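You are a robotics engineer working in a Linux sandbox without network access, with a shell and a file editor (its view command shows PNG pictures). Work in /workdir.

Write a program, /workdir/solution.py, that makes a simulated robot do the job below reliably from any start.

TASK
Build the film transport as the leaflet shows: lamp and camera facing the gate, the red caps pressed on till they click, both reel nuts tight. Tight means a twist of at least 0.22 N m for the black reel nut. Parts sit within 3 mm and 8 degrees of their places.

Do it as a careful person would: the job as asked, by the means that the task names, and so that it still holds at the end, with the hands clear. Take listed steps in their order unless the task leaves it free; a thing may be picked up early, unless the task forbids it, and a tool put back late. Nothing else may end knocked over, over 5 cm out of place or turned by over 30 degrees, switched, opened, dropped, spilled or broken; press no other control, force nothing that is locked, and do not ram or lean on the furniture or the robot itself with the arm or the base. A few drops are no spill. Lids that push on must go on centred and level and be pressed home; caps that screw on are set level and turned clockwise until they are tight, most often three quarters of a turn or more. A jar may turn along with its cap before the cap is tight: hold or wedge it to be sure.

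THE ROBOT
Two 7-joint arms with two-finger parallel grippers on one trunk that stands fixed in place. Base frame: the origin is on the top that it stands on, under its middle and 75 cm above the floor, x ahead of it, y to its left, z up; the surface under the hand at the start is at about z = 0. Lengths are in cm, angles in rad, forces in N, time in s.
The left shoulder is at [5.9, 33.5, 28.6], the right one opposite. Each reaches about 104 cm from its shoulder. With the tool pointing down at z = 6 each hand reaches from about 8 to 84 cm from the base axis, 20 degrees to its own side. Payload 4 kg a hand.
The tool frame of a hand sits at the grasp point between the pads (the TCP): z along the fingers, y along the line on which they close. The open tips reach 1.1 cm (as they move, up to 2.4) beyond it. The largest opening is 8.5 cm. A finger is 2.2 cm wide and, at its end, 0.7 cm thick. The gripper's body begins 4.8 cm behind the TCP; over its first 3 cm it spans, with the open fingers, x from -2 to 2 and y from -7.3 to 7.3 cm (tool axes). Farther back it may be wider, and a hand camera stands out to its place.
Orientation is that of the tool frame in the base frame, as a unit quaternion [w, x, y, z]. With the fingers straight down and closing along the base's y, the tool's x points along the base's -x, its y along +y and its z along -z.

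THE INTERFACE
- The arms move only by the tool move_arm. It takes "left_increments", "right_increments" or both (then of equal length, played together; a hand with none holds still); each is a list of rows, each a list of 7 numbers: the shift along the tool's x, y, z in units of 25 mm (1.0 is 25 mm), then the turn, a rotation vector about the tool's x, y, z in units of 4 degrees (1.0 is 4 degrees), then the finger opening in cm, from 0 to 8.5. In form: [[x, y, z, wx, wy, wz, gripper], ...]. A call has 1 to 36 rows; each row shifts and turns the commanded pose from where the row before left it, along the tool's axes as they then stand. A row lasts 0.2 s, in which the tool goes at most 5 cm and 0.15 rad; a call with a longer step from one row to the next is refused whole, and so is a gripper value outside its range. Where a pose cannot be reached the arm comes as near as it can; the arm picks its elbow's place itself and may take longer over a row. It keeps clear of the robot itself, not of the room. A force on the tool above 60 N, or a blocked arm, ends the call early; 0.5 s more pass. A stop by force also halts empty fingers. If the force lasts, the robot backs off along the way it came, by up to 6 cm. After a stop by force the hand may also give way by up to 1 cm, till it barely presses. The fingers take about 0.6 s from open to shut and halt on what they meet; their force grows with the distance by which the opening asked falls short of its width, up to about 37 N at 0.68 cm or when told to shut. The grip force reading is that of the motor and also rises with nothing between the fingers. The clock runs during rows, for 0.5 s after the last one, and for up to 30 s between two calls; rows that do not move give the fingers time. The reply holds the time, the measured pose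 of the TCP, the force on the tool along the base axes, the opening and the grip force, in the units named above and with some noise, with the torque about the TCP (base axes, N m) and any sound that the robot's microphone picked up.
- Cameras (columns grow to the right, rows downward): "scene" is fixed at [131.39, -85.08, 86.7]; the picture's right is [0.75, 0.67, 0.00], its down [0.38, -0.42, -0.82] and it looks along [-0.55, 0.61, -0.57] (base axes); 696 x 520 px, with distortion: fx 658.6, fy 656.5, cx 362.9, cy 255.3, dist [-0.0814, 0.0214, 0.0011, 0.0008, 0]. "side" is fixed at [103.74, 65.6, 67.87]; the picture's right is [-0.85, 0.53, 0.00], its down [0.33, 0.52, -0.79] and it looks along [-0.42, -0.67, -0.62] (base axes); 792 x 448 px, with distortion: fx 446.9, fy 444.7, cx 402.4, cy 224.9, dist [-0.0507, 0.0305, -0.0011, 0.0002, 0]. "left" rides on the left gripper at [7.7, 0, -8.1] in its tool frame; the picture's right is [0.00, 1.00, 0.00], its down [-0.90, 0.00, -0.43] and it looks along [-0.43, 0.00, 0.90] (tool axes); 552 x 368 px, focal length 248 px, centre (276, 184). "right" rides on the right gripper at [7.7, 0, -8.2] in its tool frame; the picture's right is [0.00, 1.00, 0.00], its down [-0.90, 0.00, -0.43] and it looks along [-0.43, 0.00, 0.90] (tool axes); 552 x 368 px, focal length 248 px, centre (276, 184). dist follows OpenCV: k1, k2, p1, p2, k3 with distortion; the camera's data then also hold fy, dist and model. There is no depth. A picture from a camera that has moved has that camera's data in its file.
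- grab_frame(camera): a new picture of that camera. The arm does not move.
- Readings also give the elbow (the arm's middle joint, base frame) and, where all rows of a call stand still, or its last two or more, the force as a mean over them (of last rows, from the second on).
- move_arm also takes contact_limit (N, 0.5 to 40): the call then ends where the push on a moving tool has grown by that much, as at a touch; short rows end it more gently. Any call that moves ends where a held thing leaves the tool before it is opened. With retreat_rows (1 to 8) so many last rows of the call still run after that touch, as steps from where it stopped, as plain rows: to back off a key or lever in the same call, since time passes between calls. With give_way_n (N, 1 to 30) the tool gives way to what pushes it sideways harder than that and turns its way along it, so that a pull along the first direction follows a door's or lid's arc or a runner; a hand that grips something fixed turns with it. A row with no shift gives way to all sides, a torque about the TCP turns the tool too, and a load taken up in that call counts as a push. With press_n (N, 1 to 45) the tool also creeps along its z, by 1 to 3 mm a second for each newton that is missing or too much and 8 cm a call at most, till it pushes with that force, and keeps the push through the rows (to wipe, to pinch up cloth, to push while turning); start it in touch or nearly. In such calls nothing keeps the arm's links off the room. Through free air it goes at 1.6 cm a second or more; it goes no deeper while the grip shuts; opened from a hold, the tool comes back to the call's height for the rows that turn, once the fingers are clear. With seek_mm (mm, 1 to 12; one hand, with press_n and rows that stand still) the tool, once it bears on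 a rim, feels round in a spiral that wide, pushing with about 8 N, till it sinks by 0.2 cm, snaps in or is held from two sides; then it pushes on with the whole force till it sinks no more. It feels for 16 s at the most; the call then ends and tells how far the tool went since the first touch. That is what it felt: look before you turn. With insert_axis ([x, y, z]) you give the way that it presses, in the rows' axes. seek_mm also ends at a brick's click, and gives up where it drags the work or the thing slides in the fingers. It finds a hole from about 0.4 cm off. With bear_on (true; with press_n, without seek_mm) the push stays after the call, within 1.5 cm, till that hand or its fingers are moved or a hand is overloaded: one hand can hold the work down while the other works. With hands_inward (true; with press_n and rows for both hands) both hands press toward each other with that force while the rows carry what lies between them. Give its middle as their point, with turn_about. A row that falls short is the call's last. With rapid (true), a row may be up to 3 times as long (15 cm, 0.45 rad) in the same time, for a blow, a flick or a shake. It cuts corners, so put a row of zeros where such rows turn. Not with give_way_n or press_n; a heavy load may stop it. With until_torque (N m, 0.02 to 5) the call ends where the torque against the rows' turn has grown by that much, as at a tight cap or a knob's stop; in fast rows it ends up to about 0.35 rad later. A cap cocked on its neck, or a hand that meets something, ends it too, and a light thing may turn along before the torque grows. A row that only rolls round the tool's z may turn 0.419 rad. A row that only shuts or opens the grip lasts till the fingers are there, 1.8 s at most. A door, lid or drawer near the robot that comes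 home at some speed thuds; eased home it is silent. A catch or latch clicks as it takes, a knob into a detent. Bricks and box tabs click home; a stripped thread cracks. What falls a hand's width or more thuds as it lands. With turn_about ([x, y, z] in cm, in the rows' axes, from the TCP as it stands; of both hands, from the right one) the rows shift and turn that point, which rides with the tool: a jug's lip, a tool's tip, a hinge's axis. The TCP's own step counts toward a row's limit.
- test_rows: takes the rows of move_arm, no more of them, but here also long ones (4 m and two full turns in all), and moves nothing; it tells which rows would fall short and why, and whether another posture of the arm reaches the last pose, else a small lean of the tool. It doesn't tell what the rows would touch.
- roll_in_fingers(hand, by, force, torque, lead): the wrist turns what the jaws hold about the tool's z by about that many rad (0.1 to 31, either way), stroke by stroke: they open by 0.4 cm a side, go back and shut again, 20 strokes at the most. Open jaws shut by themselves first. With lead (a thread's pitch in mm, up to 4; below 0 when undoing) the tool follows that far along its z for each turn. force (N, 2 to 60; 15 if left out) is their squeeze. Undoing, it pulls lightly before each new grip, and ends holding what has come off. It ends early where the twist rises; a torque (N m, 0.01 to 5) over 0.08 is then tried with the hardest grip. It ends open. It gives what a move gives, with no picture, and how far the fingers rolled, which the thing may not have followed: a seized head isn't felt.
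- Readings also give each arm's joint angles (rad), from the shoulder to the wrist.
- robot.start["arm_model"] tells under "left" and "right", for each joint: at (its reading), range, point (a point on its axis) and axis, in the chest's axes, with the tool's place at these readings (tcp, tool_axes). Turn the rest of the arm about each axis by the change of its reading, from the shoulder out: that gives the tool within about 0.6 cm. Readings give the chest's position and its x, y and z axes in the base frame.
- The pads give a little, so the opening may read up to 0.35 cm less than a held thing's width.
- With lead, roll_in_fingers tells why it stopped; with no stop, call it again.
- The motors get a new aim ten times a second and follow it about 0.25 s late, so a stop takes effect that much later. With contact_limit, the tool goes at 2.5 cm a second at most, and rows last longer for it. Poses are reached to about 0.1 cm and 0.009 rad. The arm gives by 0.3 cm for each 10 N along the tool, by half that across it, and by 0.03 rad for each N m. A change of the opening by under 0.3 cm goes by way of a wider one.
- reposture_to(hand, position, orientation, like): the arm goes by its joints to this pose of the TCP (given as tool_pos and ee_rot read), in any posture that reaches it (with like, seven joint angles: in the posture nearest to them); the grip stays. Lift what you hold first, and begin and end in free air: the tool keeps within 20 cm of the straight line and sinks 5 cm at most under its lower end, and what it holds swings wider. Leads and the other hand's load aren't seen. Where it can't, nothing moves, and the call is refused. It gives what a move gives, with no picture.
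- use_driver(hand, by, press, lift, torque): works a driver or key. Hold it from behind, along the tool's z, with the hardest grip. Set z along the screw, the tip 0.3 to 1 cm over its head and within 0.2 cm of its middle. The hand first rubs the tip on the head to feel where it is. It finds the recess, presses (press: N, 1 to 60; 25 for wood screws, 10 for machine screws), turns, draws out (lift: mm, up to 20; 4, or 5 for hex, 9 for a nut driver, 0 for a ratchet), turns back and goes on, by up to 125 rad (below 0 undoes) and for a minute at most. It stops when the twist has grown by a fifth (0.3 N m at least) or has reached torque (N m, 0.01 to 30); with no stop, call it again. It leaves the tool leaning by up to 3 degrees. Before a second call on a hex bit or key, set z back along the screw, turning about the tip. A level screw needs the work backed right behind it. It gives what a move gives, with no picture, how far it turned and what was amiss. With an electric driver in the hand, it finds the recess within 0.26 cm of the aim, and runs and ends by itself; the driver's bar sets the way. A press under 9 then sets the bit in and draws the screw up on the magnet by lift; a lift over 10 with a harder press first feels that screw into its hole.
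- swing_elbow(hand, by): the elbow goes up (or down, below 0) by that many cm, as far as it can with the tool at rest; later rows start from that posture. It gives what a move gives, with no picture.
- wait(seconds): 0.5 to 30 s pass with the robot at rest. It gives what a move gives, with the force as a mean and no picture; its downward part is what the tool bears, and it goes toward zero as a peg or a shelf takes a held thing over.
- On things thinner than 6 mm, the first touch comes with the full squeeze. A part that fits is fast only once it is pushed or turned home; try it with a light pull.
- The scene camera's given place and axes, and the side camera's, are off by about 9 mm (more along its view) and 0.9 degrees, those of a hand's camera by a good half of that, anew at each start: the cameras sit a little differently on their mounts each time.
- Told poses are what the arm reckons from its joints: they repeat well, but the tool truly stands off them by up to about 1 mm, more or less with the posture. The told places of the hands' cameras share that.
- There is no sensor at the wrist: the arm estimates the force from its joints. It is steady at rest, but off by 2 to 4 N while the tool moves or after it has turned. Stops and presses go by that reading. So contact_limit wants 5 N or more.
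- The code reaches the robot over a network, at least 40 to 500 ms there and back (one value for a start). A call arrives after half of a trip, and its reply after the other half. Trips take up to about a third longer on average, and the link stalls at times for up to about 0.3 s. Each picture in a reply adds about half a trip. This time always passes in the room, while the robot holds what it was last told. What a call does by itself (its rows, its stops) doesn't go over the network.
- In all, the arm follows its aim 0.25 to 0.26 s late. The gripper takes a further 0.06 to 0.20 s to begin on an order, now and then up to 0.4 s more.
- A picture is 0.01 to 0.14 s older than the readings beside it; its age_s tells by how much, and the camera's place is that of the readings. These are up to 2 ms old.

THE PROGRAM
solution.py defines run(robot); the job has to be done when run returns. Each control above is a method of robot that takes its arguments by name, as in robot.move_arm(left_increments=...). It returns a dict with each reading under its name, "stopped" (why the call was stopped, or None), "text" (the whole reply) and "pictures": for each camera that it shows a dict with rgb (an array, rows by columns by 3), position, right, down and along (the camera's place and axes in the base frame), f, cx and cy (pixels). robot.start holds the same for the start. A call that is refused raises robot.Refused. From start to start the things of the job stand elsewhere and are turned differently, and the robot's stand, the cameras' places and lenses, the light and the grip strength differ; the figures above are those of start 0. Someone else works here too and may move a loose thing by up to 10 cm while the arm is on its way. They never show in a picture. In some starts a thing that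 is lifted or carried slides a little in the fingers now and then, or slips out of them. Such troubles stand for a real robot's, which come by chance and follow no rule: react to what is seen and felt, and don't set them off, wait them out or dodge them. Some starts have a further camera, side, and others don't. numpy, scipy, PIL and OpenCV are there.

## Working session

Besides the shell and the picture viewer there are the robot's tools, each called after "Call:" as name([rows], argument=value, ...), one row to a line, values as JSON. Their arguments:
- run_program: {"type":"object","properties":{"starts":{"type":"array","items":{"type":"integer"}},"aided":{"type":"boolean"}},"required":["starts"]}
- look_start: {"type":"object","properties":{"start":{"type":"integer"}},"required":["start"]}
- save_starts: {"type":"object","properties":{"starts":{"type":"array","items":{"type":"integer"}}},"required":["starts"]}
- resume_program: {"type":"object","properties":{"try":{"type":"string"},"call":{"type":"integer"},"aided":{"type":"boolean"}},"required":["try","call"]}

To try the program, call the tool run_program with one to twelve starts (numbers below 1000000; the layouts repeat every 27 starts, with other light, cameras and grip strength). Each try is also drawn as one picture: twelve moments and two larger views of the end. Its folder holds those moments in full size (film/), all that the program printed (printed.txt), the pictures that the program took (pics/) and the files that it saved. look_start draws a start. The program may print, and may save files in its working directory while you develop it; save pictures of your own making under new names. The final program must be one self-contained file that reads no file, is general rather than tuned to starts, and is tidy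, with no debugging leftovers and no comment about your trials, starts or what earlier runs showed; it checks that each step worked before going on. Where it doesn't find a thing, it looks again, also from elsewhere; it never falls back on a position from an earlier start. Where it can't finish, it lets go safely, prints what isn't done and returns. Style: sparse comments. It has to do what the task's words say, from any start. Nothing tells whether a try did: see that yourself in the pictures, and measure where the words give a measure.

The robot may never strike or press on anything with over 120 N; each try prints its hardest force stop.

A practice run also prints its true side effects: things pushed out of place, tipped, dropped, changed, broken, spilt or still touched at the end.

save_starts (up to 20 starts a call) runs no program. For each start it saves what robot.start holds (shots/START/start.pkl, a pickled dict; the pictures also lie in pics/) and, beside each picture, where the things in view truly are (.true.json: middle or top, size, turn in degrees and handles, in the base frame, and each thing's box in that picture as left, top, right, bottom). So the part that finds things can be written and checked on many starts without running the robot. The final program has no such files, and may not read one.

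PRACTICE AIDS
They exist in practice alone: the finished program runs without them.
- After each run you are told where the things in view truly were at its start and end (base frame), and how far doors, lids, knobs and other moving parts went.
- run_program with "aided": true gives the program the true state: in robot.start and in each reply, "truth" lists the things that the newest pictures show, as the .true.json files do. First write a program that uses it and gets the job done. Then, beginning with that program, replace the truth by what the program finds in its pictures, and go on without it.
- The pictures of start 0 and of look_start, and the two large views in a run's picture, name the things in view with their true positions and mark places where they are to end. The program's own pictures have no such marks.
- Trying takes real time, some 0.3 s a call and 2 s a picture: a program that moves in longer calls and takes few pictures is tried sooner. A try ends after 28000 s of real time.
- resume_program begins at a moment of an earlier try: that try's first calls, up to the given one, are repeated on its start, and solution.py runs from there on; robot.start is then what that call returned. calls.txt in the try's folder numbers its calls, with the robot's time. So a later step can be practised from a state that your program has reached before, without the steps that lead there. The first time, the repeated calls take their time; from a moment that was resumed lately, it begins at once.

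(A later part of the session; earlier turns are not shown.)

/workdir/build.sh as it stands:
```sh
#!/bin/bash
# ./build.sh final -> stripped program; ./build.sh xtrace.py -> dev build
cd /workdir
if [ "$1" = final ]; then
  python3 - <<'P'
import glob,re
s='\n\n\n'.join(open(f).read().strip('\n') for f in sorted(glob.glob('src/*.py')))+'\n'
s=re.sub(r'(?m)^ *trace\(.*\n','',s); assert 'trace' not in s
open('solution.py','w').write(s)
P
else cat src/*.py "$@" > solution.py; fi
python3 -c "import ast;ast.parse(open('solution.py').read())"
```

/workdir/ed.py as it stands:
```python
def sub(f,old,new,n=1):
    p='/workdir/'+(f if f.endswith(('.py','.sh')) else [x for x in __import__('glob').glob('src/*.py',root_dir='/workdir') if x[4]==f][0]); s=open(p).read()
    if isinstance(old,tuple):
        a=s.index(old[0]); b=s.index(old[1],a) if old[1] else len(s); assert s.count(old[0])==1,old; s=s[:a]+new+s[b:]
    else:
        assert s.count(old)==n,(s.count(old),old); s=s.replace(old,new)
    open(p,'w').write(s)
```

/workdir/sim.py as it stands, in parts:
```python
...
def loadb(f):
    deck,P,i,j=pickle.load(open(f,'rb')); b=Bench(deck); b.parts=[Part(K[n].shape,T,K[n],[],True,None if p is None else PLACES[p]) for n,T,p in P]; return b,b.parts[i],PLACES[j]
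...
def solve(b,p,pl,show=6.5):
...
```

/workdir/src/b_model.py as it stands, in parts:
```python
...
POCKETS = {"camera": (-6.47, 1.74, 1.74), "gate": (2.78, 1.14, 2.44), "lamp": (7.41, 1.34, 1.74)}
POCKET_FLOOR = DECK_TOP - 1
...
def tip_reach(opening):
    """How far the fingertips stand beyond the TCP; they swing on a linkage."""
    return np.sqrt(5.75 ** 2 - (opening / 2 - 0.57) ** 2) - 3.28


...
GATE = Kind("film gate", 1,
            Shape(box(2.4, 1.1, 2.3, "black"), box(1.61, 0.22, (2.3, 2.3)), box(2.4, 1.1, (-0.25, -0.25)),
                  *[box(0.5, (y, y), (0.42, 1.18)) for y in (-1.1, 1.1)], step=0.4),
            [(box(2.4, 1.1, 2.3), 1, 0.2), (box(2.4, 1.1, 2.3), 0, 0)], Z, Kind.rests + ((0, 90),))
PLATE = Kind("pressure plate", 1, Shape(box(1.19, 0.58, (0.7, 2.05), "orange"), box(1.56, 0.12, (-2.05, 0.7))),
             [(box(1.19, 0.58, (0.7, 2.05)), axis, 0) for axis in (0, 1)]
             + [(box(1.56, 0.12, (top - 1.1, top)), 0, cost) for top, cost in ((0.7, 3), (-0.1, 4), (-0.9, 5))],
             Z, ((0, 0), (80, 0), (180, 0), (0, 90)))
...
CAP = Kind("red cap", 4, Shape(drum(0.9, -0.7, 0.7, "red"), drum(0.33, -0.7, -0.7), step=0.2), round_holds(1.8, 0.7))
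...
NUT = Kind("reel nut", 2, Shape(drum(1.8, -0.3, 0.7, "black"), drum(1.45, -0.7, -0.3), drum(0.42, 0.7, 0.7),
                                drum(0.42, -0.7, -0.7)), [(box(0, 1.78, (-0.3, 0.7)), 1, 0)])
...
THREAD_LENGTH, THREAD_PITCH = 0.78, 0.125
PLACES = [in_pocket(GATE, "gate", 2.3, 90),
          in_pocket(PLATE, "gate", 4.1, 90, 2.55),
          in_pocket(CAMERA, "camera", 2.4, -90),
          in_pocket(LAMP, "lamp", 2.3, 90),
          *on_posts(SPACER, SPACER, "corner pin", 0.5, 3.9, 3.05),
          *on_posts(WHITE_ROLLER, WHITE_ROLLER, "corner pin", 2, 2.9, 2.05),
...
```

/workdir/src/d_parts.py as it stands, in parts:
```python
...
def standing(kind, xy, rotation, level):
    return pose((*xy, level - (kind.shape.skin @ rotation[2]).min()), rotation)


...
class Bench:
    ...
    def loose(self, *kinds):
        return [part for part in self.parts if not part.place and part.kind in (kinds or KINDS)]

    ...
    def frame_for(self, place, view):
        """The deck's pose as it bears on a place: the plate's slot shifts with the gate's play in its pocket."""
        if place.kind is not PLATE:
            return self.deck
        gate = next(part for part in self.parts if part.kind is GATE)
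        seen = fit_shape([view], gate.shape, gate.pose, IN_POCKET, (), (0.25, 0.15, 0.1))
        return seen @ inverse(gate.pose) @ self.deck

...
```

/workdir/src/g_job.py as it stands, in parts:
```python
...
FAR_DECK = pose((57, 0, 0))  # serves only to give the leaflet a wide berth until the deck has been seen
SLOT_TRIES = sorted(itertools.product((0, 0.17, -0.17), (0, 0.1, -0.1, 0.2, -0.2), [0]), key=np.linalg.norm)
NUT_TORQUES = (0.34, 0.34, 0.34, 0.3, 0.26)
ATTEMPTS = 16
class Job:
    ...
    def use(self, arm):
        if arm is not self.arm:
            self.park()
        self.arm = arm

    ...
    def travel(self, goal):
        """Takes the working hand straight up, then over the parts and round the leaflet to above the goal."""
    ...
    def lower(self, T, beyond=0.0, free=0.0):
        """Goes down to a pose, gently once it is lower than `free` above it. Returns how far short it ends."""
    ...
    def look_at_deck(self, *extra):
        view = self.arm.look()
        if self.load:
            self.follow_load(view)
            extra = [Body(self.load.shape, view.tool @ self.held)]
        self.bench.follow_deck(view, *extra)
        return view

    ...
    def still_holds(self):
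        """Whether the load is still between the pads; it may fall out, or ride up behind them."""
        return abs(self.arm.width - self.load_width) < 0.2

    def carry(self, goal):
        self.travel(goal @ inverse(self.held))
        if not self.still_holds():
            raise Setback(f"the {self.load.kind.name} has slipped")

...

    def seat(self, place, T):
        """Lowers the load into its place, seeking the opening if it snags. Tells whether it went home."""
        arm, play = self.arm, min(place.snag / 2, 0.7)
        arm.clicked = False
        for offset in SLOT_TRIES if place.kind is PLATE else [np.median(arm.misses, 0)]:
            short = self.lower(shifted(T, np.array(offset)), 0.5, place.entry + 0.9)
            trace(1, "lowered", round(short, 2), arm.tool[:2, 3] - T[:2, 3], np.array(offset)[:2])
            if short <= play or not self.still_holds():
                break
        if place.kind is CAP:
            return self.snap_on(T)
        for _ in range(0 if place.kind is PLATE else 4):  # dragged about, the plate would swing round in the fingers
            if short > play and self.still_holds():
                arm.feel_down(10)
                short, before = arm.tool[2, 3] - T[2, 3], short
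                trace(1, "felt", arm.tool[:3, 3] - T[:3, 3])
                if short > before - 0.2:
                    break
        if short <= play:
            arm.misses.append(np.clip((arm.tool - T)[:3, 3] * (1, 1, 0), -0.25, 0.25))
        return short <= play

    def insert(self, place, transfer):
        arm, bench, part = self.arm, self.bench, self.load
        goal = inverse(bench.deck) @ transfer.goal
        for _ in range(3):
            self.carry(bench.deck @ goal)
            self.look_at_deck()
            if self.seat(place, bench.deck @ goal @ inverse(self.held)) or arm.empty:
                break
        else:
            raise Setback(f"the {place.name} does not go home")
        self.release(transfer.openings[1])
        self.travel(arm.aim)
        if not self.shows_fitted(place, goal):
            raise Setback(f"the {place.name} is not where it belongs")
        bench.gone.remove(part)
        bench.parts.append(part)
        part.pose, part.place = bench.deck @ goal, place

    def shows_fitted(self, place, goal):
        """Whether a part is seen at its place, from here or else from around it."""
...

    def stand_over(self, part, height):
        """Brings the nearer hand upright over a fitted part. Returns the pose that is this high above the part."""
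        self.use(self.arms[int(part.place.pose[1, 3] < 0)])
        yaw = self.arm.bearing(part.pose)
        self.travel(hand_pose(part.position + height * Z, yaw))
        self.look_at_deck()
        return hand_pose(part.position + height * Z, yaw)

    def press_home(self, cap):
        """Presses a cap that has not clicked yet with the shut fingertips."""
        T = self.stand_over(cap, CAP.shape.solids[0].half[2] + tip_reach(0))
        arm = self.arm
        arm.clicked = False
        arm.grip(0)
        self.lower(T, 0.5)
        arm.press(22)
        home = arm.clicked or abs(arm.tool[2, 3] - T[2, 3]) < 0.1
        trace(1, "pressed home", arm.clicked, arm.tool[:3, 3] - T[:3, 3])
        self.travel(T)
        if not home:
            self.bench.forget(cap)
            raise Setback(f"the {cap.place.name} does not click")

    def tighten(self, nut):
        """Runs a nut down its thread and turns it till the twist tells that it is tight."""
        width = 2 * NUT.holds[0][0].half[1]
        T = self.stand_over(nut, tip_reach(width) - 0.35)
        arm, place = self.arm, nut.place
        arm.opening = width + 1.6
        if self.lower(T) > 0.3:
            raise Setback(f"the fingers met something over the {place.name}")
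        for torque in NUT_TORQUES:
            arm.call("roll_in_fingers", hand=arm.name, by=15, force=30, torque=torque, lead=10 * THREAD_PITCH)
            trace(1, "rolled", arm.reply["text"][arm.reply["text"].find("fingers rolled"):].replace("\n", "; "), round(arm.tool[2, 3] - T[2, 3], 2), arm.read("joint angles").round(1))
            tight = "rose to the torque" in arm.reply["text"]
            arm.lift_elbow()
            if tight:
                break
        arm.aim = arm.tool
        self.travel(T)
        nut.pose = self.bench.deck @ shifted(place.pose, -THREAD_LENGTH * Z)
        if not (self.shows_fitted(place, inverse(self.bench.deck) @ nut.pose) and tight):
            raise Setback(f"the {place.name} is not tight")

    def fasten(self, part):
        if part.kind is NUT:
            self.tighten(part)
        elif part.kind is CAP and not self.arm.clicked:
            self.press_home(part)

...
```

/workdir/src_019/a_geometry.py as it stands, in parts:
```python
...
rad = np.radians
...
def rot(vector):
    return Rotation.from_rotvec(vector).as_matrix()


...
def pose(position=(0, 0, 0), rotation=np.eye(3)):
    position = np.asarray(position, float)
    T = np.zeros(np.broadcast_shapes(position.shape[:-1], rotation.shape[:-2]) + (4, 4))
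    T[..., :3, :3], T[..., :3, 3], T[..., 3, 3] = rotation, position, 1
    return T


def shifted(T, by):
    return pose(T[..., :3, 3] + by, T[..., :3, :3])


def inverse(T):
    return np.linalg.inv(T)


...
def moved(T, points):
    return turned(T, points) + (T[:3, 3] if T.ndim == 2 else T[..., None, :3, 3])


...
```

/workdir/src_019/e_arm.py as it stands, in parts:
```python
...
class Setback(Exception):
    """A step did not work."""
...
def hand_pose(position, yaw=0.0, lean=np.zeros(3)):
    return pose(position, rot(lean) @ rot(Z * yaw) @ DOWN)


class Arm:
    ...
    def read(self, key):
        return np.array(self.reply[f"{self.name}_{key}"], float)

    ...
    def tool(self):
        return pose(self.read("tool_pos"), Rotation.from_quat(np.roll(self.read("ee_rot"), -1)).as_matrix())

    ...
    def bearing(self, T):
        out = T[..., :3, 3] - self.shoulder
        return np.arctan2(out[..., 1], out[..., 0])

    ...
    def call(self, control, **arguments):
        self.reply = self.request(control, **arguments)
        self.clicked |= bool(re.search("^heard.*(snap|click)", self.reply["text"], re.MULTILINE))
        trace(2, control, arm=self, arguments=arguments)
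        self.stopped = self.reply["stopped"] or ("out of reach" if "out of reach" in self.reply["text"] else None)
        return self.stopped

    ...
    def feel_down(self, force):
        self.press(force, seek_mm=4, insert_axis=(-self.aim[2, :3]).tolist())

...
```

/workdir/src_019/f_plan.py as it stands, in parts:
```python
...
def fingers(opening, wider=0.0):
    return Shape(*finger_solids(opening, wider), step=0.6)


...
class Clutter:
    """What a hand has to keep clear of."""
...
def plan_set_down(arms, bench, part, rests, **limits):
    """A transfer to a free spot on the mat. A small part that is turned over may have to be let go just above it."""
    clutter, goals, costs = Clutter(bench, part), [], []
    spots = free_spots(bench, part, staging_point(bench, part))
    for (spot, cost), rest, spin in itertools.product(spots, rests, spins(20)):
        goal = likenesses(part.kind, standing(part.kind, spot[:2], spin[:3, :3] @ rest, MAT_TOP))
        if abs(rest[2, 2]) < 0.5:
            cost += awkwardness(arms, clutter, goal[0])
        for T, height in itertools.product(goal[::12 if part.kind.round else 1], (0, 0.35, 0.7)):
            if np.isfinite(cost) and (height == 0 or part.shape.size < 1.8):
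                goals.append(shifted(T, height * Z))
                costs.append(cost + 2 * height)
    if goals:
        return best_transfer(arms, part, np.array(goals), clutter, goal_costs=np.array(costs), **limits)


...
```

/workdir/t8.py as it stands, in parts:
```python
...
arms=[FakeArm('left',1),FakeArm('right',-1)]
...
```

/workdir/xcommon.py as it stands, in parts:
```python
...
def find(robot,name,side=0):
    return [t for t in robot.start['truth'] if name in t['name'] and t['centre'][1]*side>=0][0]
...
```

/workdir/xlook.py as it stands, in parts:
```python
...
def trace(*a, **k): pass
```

```bash
cd /workdir && python3 - <<'P'
from ed import sub
sub('g',('SLOT_TRIES =','NUT_TORQUES ='),'''SLOT_TRIES = sorted((x * X + y * Y for x in (0, 0.17, -0.17) for y in (0, 0.1, -0.1, 0.2, -0.2)), key=np.linalg.norm)
''')
sub('g',('    def seat(self, place, T):','        else:\n            raise Setback(f"the {place.name} does not go home")'),'''    def seat(self, place, T):
        """Lowers the load into its place, feeling for the opening if it snags. Tells whether it went home."""
        arm, play = self.arm, min(place.snag / 2, 0.7)
        short = self.lower(shifted(T, np.median(arm.misses, 0)), 0.5, place.entry + 0.9)
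        trace(1, "lowered", round(short, 2), arm.tool[:2, 3] - T[:2, 3], np.median(arm.misses, 0)[:2])
        for _ in range(4):
            if short > play and self.still_holds():
                arm.feel_down(10)
                short, before = arm.tool[2, 3] - T[2, 3], short
                trace(1, "felt", arm.tool[:3, 3] - T[:3, 3])
                if short > before - 0.2:
                    break
        if short <= play:
            arm.misses.append(np.clip((arm.tool - T)[:3, 3] * (1, 1, 0), -0.25, 0.25))
        return short <= play

    def slot_in(self, place, T):
        """Seats the plate by trying spot after spot from above; dragged about, it would swing round in the fingers."""
        for offset in SLOT_TRIES:
            if self.still_holds():
                short = self.lower(shifted(T, offset), 0.5, place.entry + 0.9)
                trace(1, "lowered", round(short, 2), self.arm.tool[:2, 3] - T[:2, 3], offset[:2])
                if short < 0.7:
                    return True
        return False

    def snap_on(self, place, T):
        """Seats a cap and presses it till it clicks, or at least is at its depth."""
        arm = self.arm
        arm.clicked = False
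        self.lower(shifted(T, np.median(arm.misses, 0)), 0.5, place.entry + 0.9)
        trace(1, "lowered", round(arm.tool[2, 3] - T[2, 3], 2), arm.tool[:2, 3] - T[:2, 3], np.median(arm.misses, 0)[:2])
        for force in (18, 28):
            if self.still_holds():
                arm.feel_down(force)
                trace(1, "pressed", arm.tool[:3, 3] - T[:3, 3], arm.clicked)
            if arm.clicked:
                return True
        return self.still_holds() and abs(arm.tool[2, 3] - T[2, 3]) < 0.2

    def insert(self, place, transfer):
        arm, bench, part = self.arm, self.bench, self.load
        goal = inverse(bench.deck) @ transfer.goal
        seat = {PLATE: self.slot_in, CAP: self.snap_on}.get(place.kind, self.seat)
        for _ in range(3):
            self.carry(bench.deck @ goal)
            frame = bench.frame_for(place, self.look_at_deck())
            if seat(place, frame @ goal @ inverse(self.held)) or arm.empty:
                break
''')
sub('g',('    def stand_over(self','    def press_home'),'''    def stand_over(self, place, height):
        """Brings the nearer hand upright over a place. Returns the pose that is this high above it."""
        self.use(self.arms[int(place.pose[1, 3] < 0)])
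        point, yaw = place.pose[:3, 3] + height * Z, self.arm.bearing(self.bench.deck @ place.pose)
        self.travel(hand_pose(moved(self.bench.deck, point), yaw))
        self.look_at_deck()
        return hand_pose(moved(self.bench.deck, point), yaw)

''')
sub('g','self.stand_over(cap, ','self.stand_over(cap.place, ')
sub('g',('    def tighten(self','    def fasten'),'''    def roll_nut(self, place, torque):
        """Turns a nut by a few strokes, with the hand set on it afresh. Tells whether the twist rose to the torque."""
        width = 2 * NUT.holds[0][0].half[1]
        T = self.stand_over(place, tip_reach(width) - 0.7)
        arm = self.arm
        arm.opening = width + 1.6
        if self.lower(T) > 0.3:
            raise Setback(f"the fingers met something over the {place.name}")
        arm.call("roll_in_fingers", hand=arm.name, by=15, force=30, torque=torque, lead=10 * THREAD_PITCH)
        trace(1, "rolled", arm.reply["text"][arm.reply["text"].find("fingers rolled"):].replace("\\n", "; "), round(arm.tool[2, 3] - T[2, 3], 2), arm.read("joint angles").round(1))
        tight = "rose to the torque" in arm.reply["text"]
        arm.aim = arm.tool
        self.travel(T)
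        return tight

    def tighten(self, nut):
        """Runs a nut down its thread till it is tight, and looks whether it has come all the way down."""
        place = nut.place
        tight = any(self.roll_nut(place, torque) for torque in NUT_TORQUES)
        goal = shifted(place.pose, -THREAD_LENGTH * Z)
        nut.pose = self.bench.deck @ goal
        if not (self.shows_fitted(place, goal) and tight):
            raise Setback(f"the {place.name} is not tight")

''')
P
cat > t21.py <<'P'
from sim import *
b,p,pl=loadb('runs/019_start345/dbg/bench045.pkl'); print(*solve(b,p,pl,0),sep='\n')
# plate in the pockets, head or blade down, at several headings
for pocket,head,yaws in (('lamp',1,(0,90,45,135)),('lamp',0,(0,180)),('camera',1,(0,90,180,45)),('camera',0,(0,90,180))):
  for yaw in yaws:
    b,p,pl=loadb('runs/019_start345/dbg/bench045.pkl'); x,hx,hy=POCKETS[pocket]; R=rot(Z*rad(yaw)); way=R@X
    h=min(hx/max(abs(way[0]),1e-6),hy/max(abs(way[1]),1e-6))
    if head: tilt=106 if h<1.5 else 101; T=standing(PLATE,(x,0),R@rot(Z*rad(-90))@rot(X*rad(tilt)),POCKET_FLOOR); T=shifted(T,way*(h+.1))
    else: tilt=57 if h<1.5 else 64; T=standing(PLATE,(x,0),R@rot(Z*rad(90))@rot(X*rad(tilt)),POCKET_FLOOR); T=shifted(T,way*(2.05*np.sin(rad(tilt))-h+.1))
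    p.pose=b.deck@T; hd,o=solve(b,p,pl,0); print(pocket,'head' if head else 'blade',yaw,hd.split()[-1],[x[:3]+' '+(x.split('cost')[1].split()[0] if 'cost' in x else '') for x in o],flush=True)
P
timeout 550 python3 t21.py | cut -c1-420
```

```text
  pressure plate [52.9 -3.   4.3] tilt 105 34s
['STUCK']
lamp head 0 4s ['pre 15.1', 'fit 11.0']
lamp head 90 28s ['STU ']
lamp head 45 61s ['nud ', 'STU ']
lamp head 135 33s ['STU ']
lamp blade 0 0s ['fit 8.0']
lamp blade 180 7s ['fit 9.5']
camera head 0 24s ['pre 19.3', 'pre 19.0', 'fit 12.2']
camera head 90 33s ['STU ']
camera head 180 22s ['pre 16.8', 'pre 18.3', 'fit 12.2']
camera head 45 30s ['STU ']
camera blade 0 2s ['fit 8.6']
camera blade 90 2s ['fit 8.7']
camera blade 180 1s ['fit 9.2']
```

```bash
cd /workdir && python3 - <<'P'
from ed import sub
sub('f','''    """A transfer to a free spot on the mat. A small part that is turned over may have to be let go just above it."""
    clutter, goals, costs = Clutter(bench, part), [], []
''','''    """A transfer to a free spot on the mat. A small or flat part may have to be let go just above it."""
    clutter, goals, costs = Clutter(bench, part), [], []
    heights = {0: 0, 0.35: 0.7, 0.7: 1.4} if part.shape.size < 1.8 else {0: 0, 0.6: 4} if part.kind is PLATE else {0: 0}
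''')
sub('f','''], (0, 0.35, 0.7)):
            if np.isfinite(cost) and (height == 0 or part.shape.size < 1.8):
                goals.append(shifted(T, height * Z))
                costs.append(cost + 2 * height)''','''], heights):
            if np.isfinite(cost):
                goals.append(shifted(T, height * Z))
                costs.append(cost + heights[height])''')
P
timeout 550 python3 t21.py | cut -c1-420
```

```text
  pressure plate [52.9 -3.   4.3] tilt 105 17s
['pressure plate->[49.5 20.   2.2] z[0.6 0.8 0.2] l cost 18.8 lean 3 roll 39 span 61 | lean 25 roll 69 span 42 w 3.12', 'fit l cost 10.5 lean 50 roll -116 span 61 | lean 30 roll -139 span 46 w 2.38']
lamp head 0 5s ['pre 15.1', 'fit 11.0']
lamp head 90 68s ['STU ']
lamp head 45 149s ['nud ', 'STU ']
lamp head 135 65s ['STU ']
lamp blade 0 0s ['fit 8.0']
lamp blade 180 7s ['fit 9.5']
camera head 0 22s ['pre 29.8', 'fit 10.5']
camera head 90 28s ['pre 24.7', 'fit 10.6']
camera head 180 23s ['pre 20.3', 'fit 11.0']
camera head 45 75s ['STU ']
camera blade 0 2s ['fit 8.6']
camera blade 90 2s ['fit 8.7']
camera blade 180 1s ['fit 9.2']
```

```bash
cd /workdir && cat > xgate.py <<'P'
_bear2 = Job.get_bearings
def _get_bearings2(self):
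    _bear2(self); b = self.bench; g = b.loose(GATE)[0]; g.place, g.pose = PLACES[0], b.deck @ PLACES[0].pose
Job.get_bearings = _get_bearings2
PLACES[2:] = []
P
./build.sh xtrace.py xgate.py; grep -E " 28[2-5]\.[0-9]" runs/019_start345/calls.txt
```

```text
127 282.1 s move_arm
128 282.3 s grab_frame
129 283.7 s move_arm
```

Call:
resume_program(try="019_start345", call=121)

```text
start 345: the program ran to its end; ended at 488 s after 103 calls; force stops 0; side effects: none; picture: runs/021_start345/film.png
truly, at the start (base frame, cm): reel platter middle [34.8, -33.0, 2.0], turned 113.0 degrees; yellow film core middle [45.5, 28.7, 1.9], turned -74.0 degrees; brass spacer middle [58.6, 6.7, 1.6], turned -169.0 degrees; white guide roller middle [61.4, -5.5, 2.1], turned 153.0 degrees; reel platter middle [32.7, 28.2, 2.0], turned 101.0 degrees; blue film core middle [55.1, -39.5, 0.8], turned -160.0 degrees; brass spacer middle [64.2, 22.3, 1.6], turned 132.0 degrees; white guide roller middle [59.0, 21.8, 2.1], turned -3.0 degrees; green cleaning roller middle [60.2, 29.7, 2.1], turned 11.0 degrees; film sprocket middle [63.5, -29.1, 2.1], turned 130.0 degrees; film gate middle [44.3, -21.8, 3.4], turned 19.0 degrees; pressure plate middle [67.0, -10.9, 0.9], turned -36.0 degrees; lamp house middle [61.2, -41.1, 1.6], turned -5.0 degrees; scanner camera middle [58.0, 38.4, 2.4], turned 166.0 degrees; black reel nut middle [62.8, -16.7, 1.8], turned 108.0 degrees; black reel nut middle [59.0, 10.1, 1.8], turned 154.0 degrees
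truly, at the end (base frame, cm): reel platter middle [34.8, -33.0, 2.0], turned 113.0 degrees; yellow film core middle [45.5, 28.7, 1.9], turned -74.0 degrees; brass spacer middle [58.6, 6.7, 1.6], turned -169.0 degrees; white guide roller middle [61.4, -5.5, 2.1], turned 153.0 degrees; reel platter middle [32.7, 28.2, 2.0], turned 101.0 degrees; blue film core middle [55.1, -39.5, 0.8], turned -160.0 degrees; brass spacer middle [64.2, 22.3, 1.6], turned 132.0 degrees; white guide roller middle [59.0, 21.8, 2.1], turned -3.0 degrees; green cleaning roller middle [60.2, 29.7, 2.1], turned 11.0 degrees; film sprocket middle [63.5, -29.1, 2.1], turned 130.0 degrees; film gate middle [49.8, -3.0, 5.4], turned 90.0 degrees; pressure plate middle [49.8, -2.9, 7.2], turned 90.0 degrees; lamp house middle [61.2, -41.1, 1.6], turned -5.0 degrees; scanner camera middle [58.0, 38.4, 2.4], turned 166.0 degrees; black reel nut middle [62.8, -16.7, 1.8], turned 108.0 degrees; black reel nut middle [59.0, 10.1, 1.8], turned 154.0 degrees
```

```bash
cd /workdir && cat build.sh && ./build.sh xtrace.py && wc -l solution.py src/*
```

```text
#!/bin/bash
# ./build.sh final -> stripped program; ./build.sh xtrace.py -> dev build
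cd /workdir
if [ "$1" = final ]; then
  python3 - <<'P'
import glob,re
s='\n\n\n'.join(open(f).read().strip('\n') for f in sorted(glob.glob('src/*.py')))+'\n'
s=re.sub(r'(?m)^ *trace\(.*\n','',s); assert 'trace' not in s
open('solution.py','w').write(s)
P
else cat src/*.py "$@" > solution.py; fi
python3 -c "import ast;ast.parse(open('solution.py').read())"
  1946 solution.py
   224 src/a_geometry.py
   144 src/b_model.py
   258 src/c_vision.py
   355 src/d_parts.py
   214 src/e_arm.py
   234 src/f_plan.py
   458 src/g_job.py
  3833 total
```

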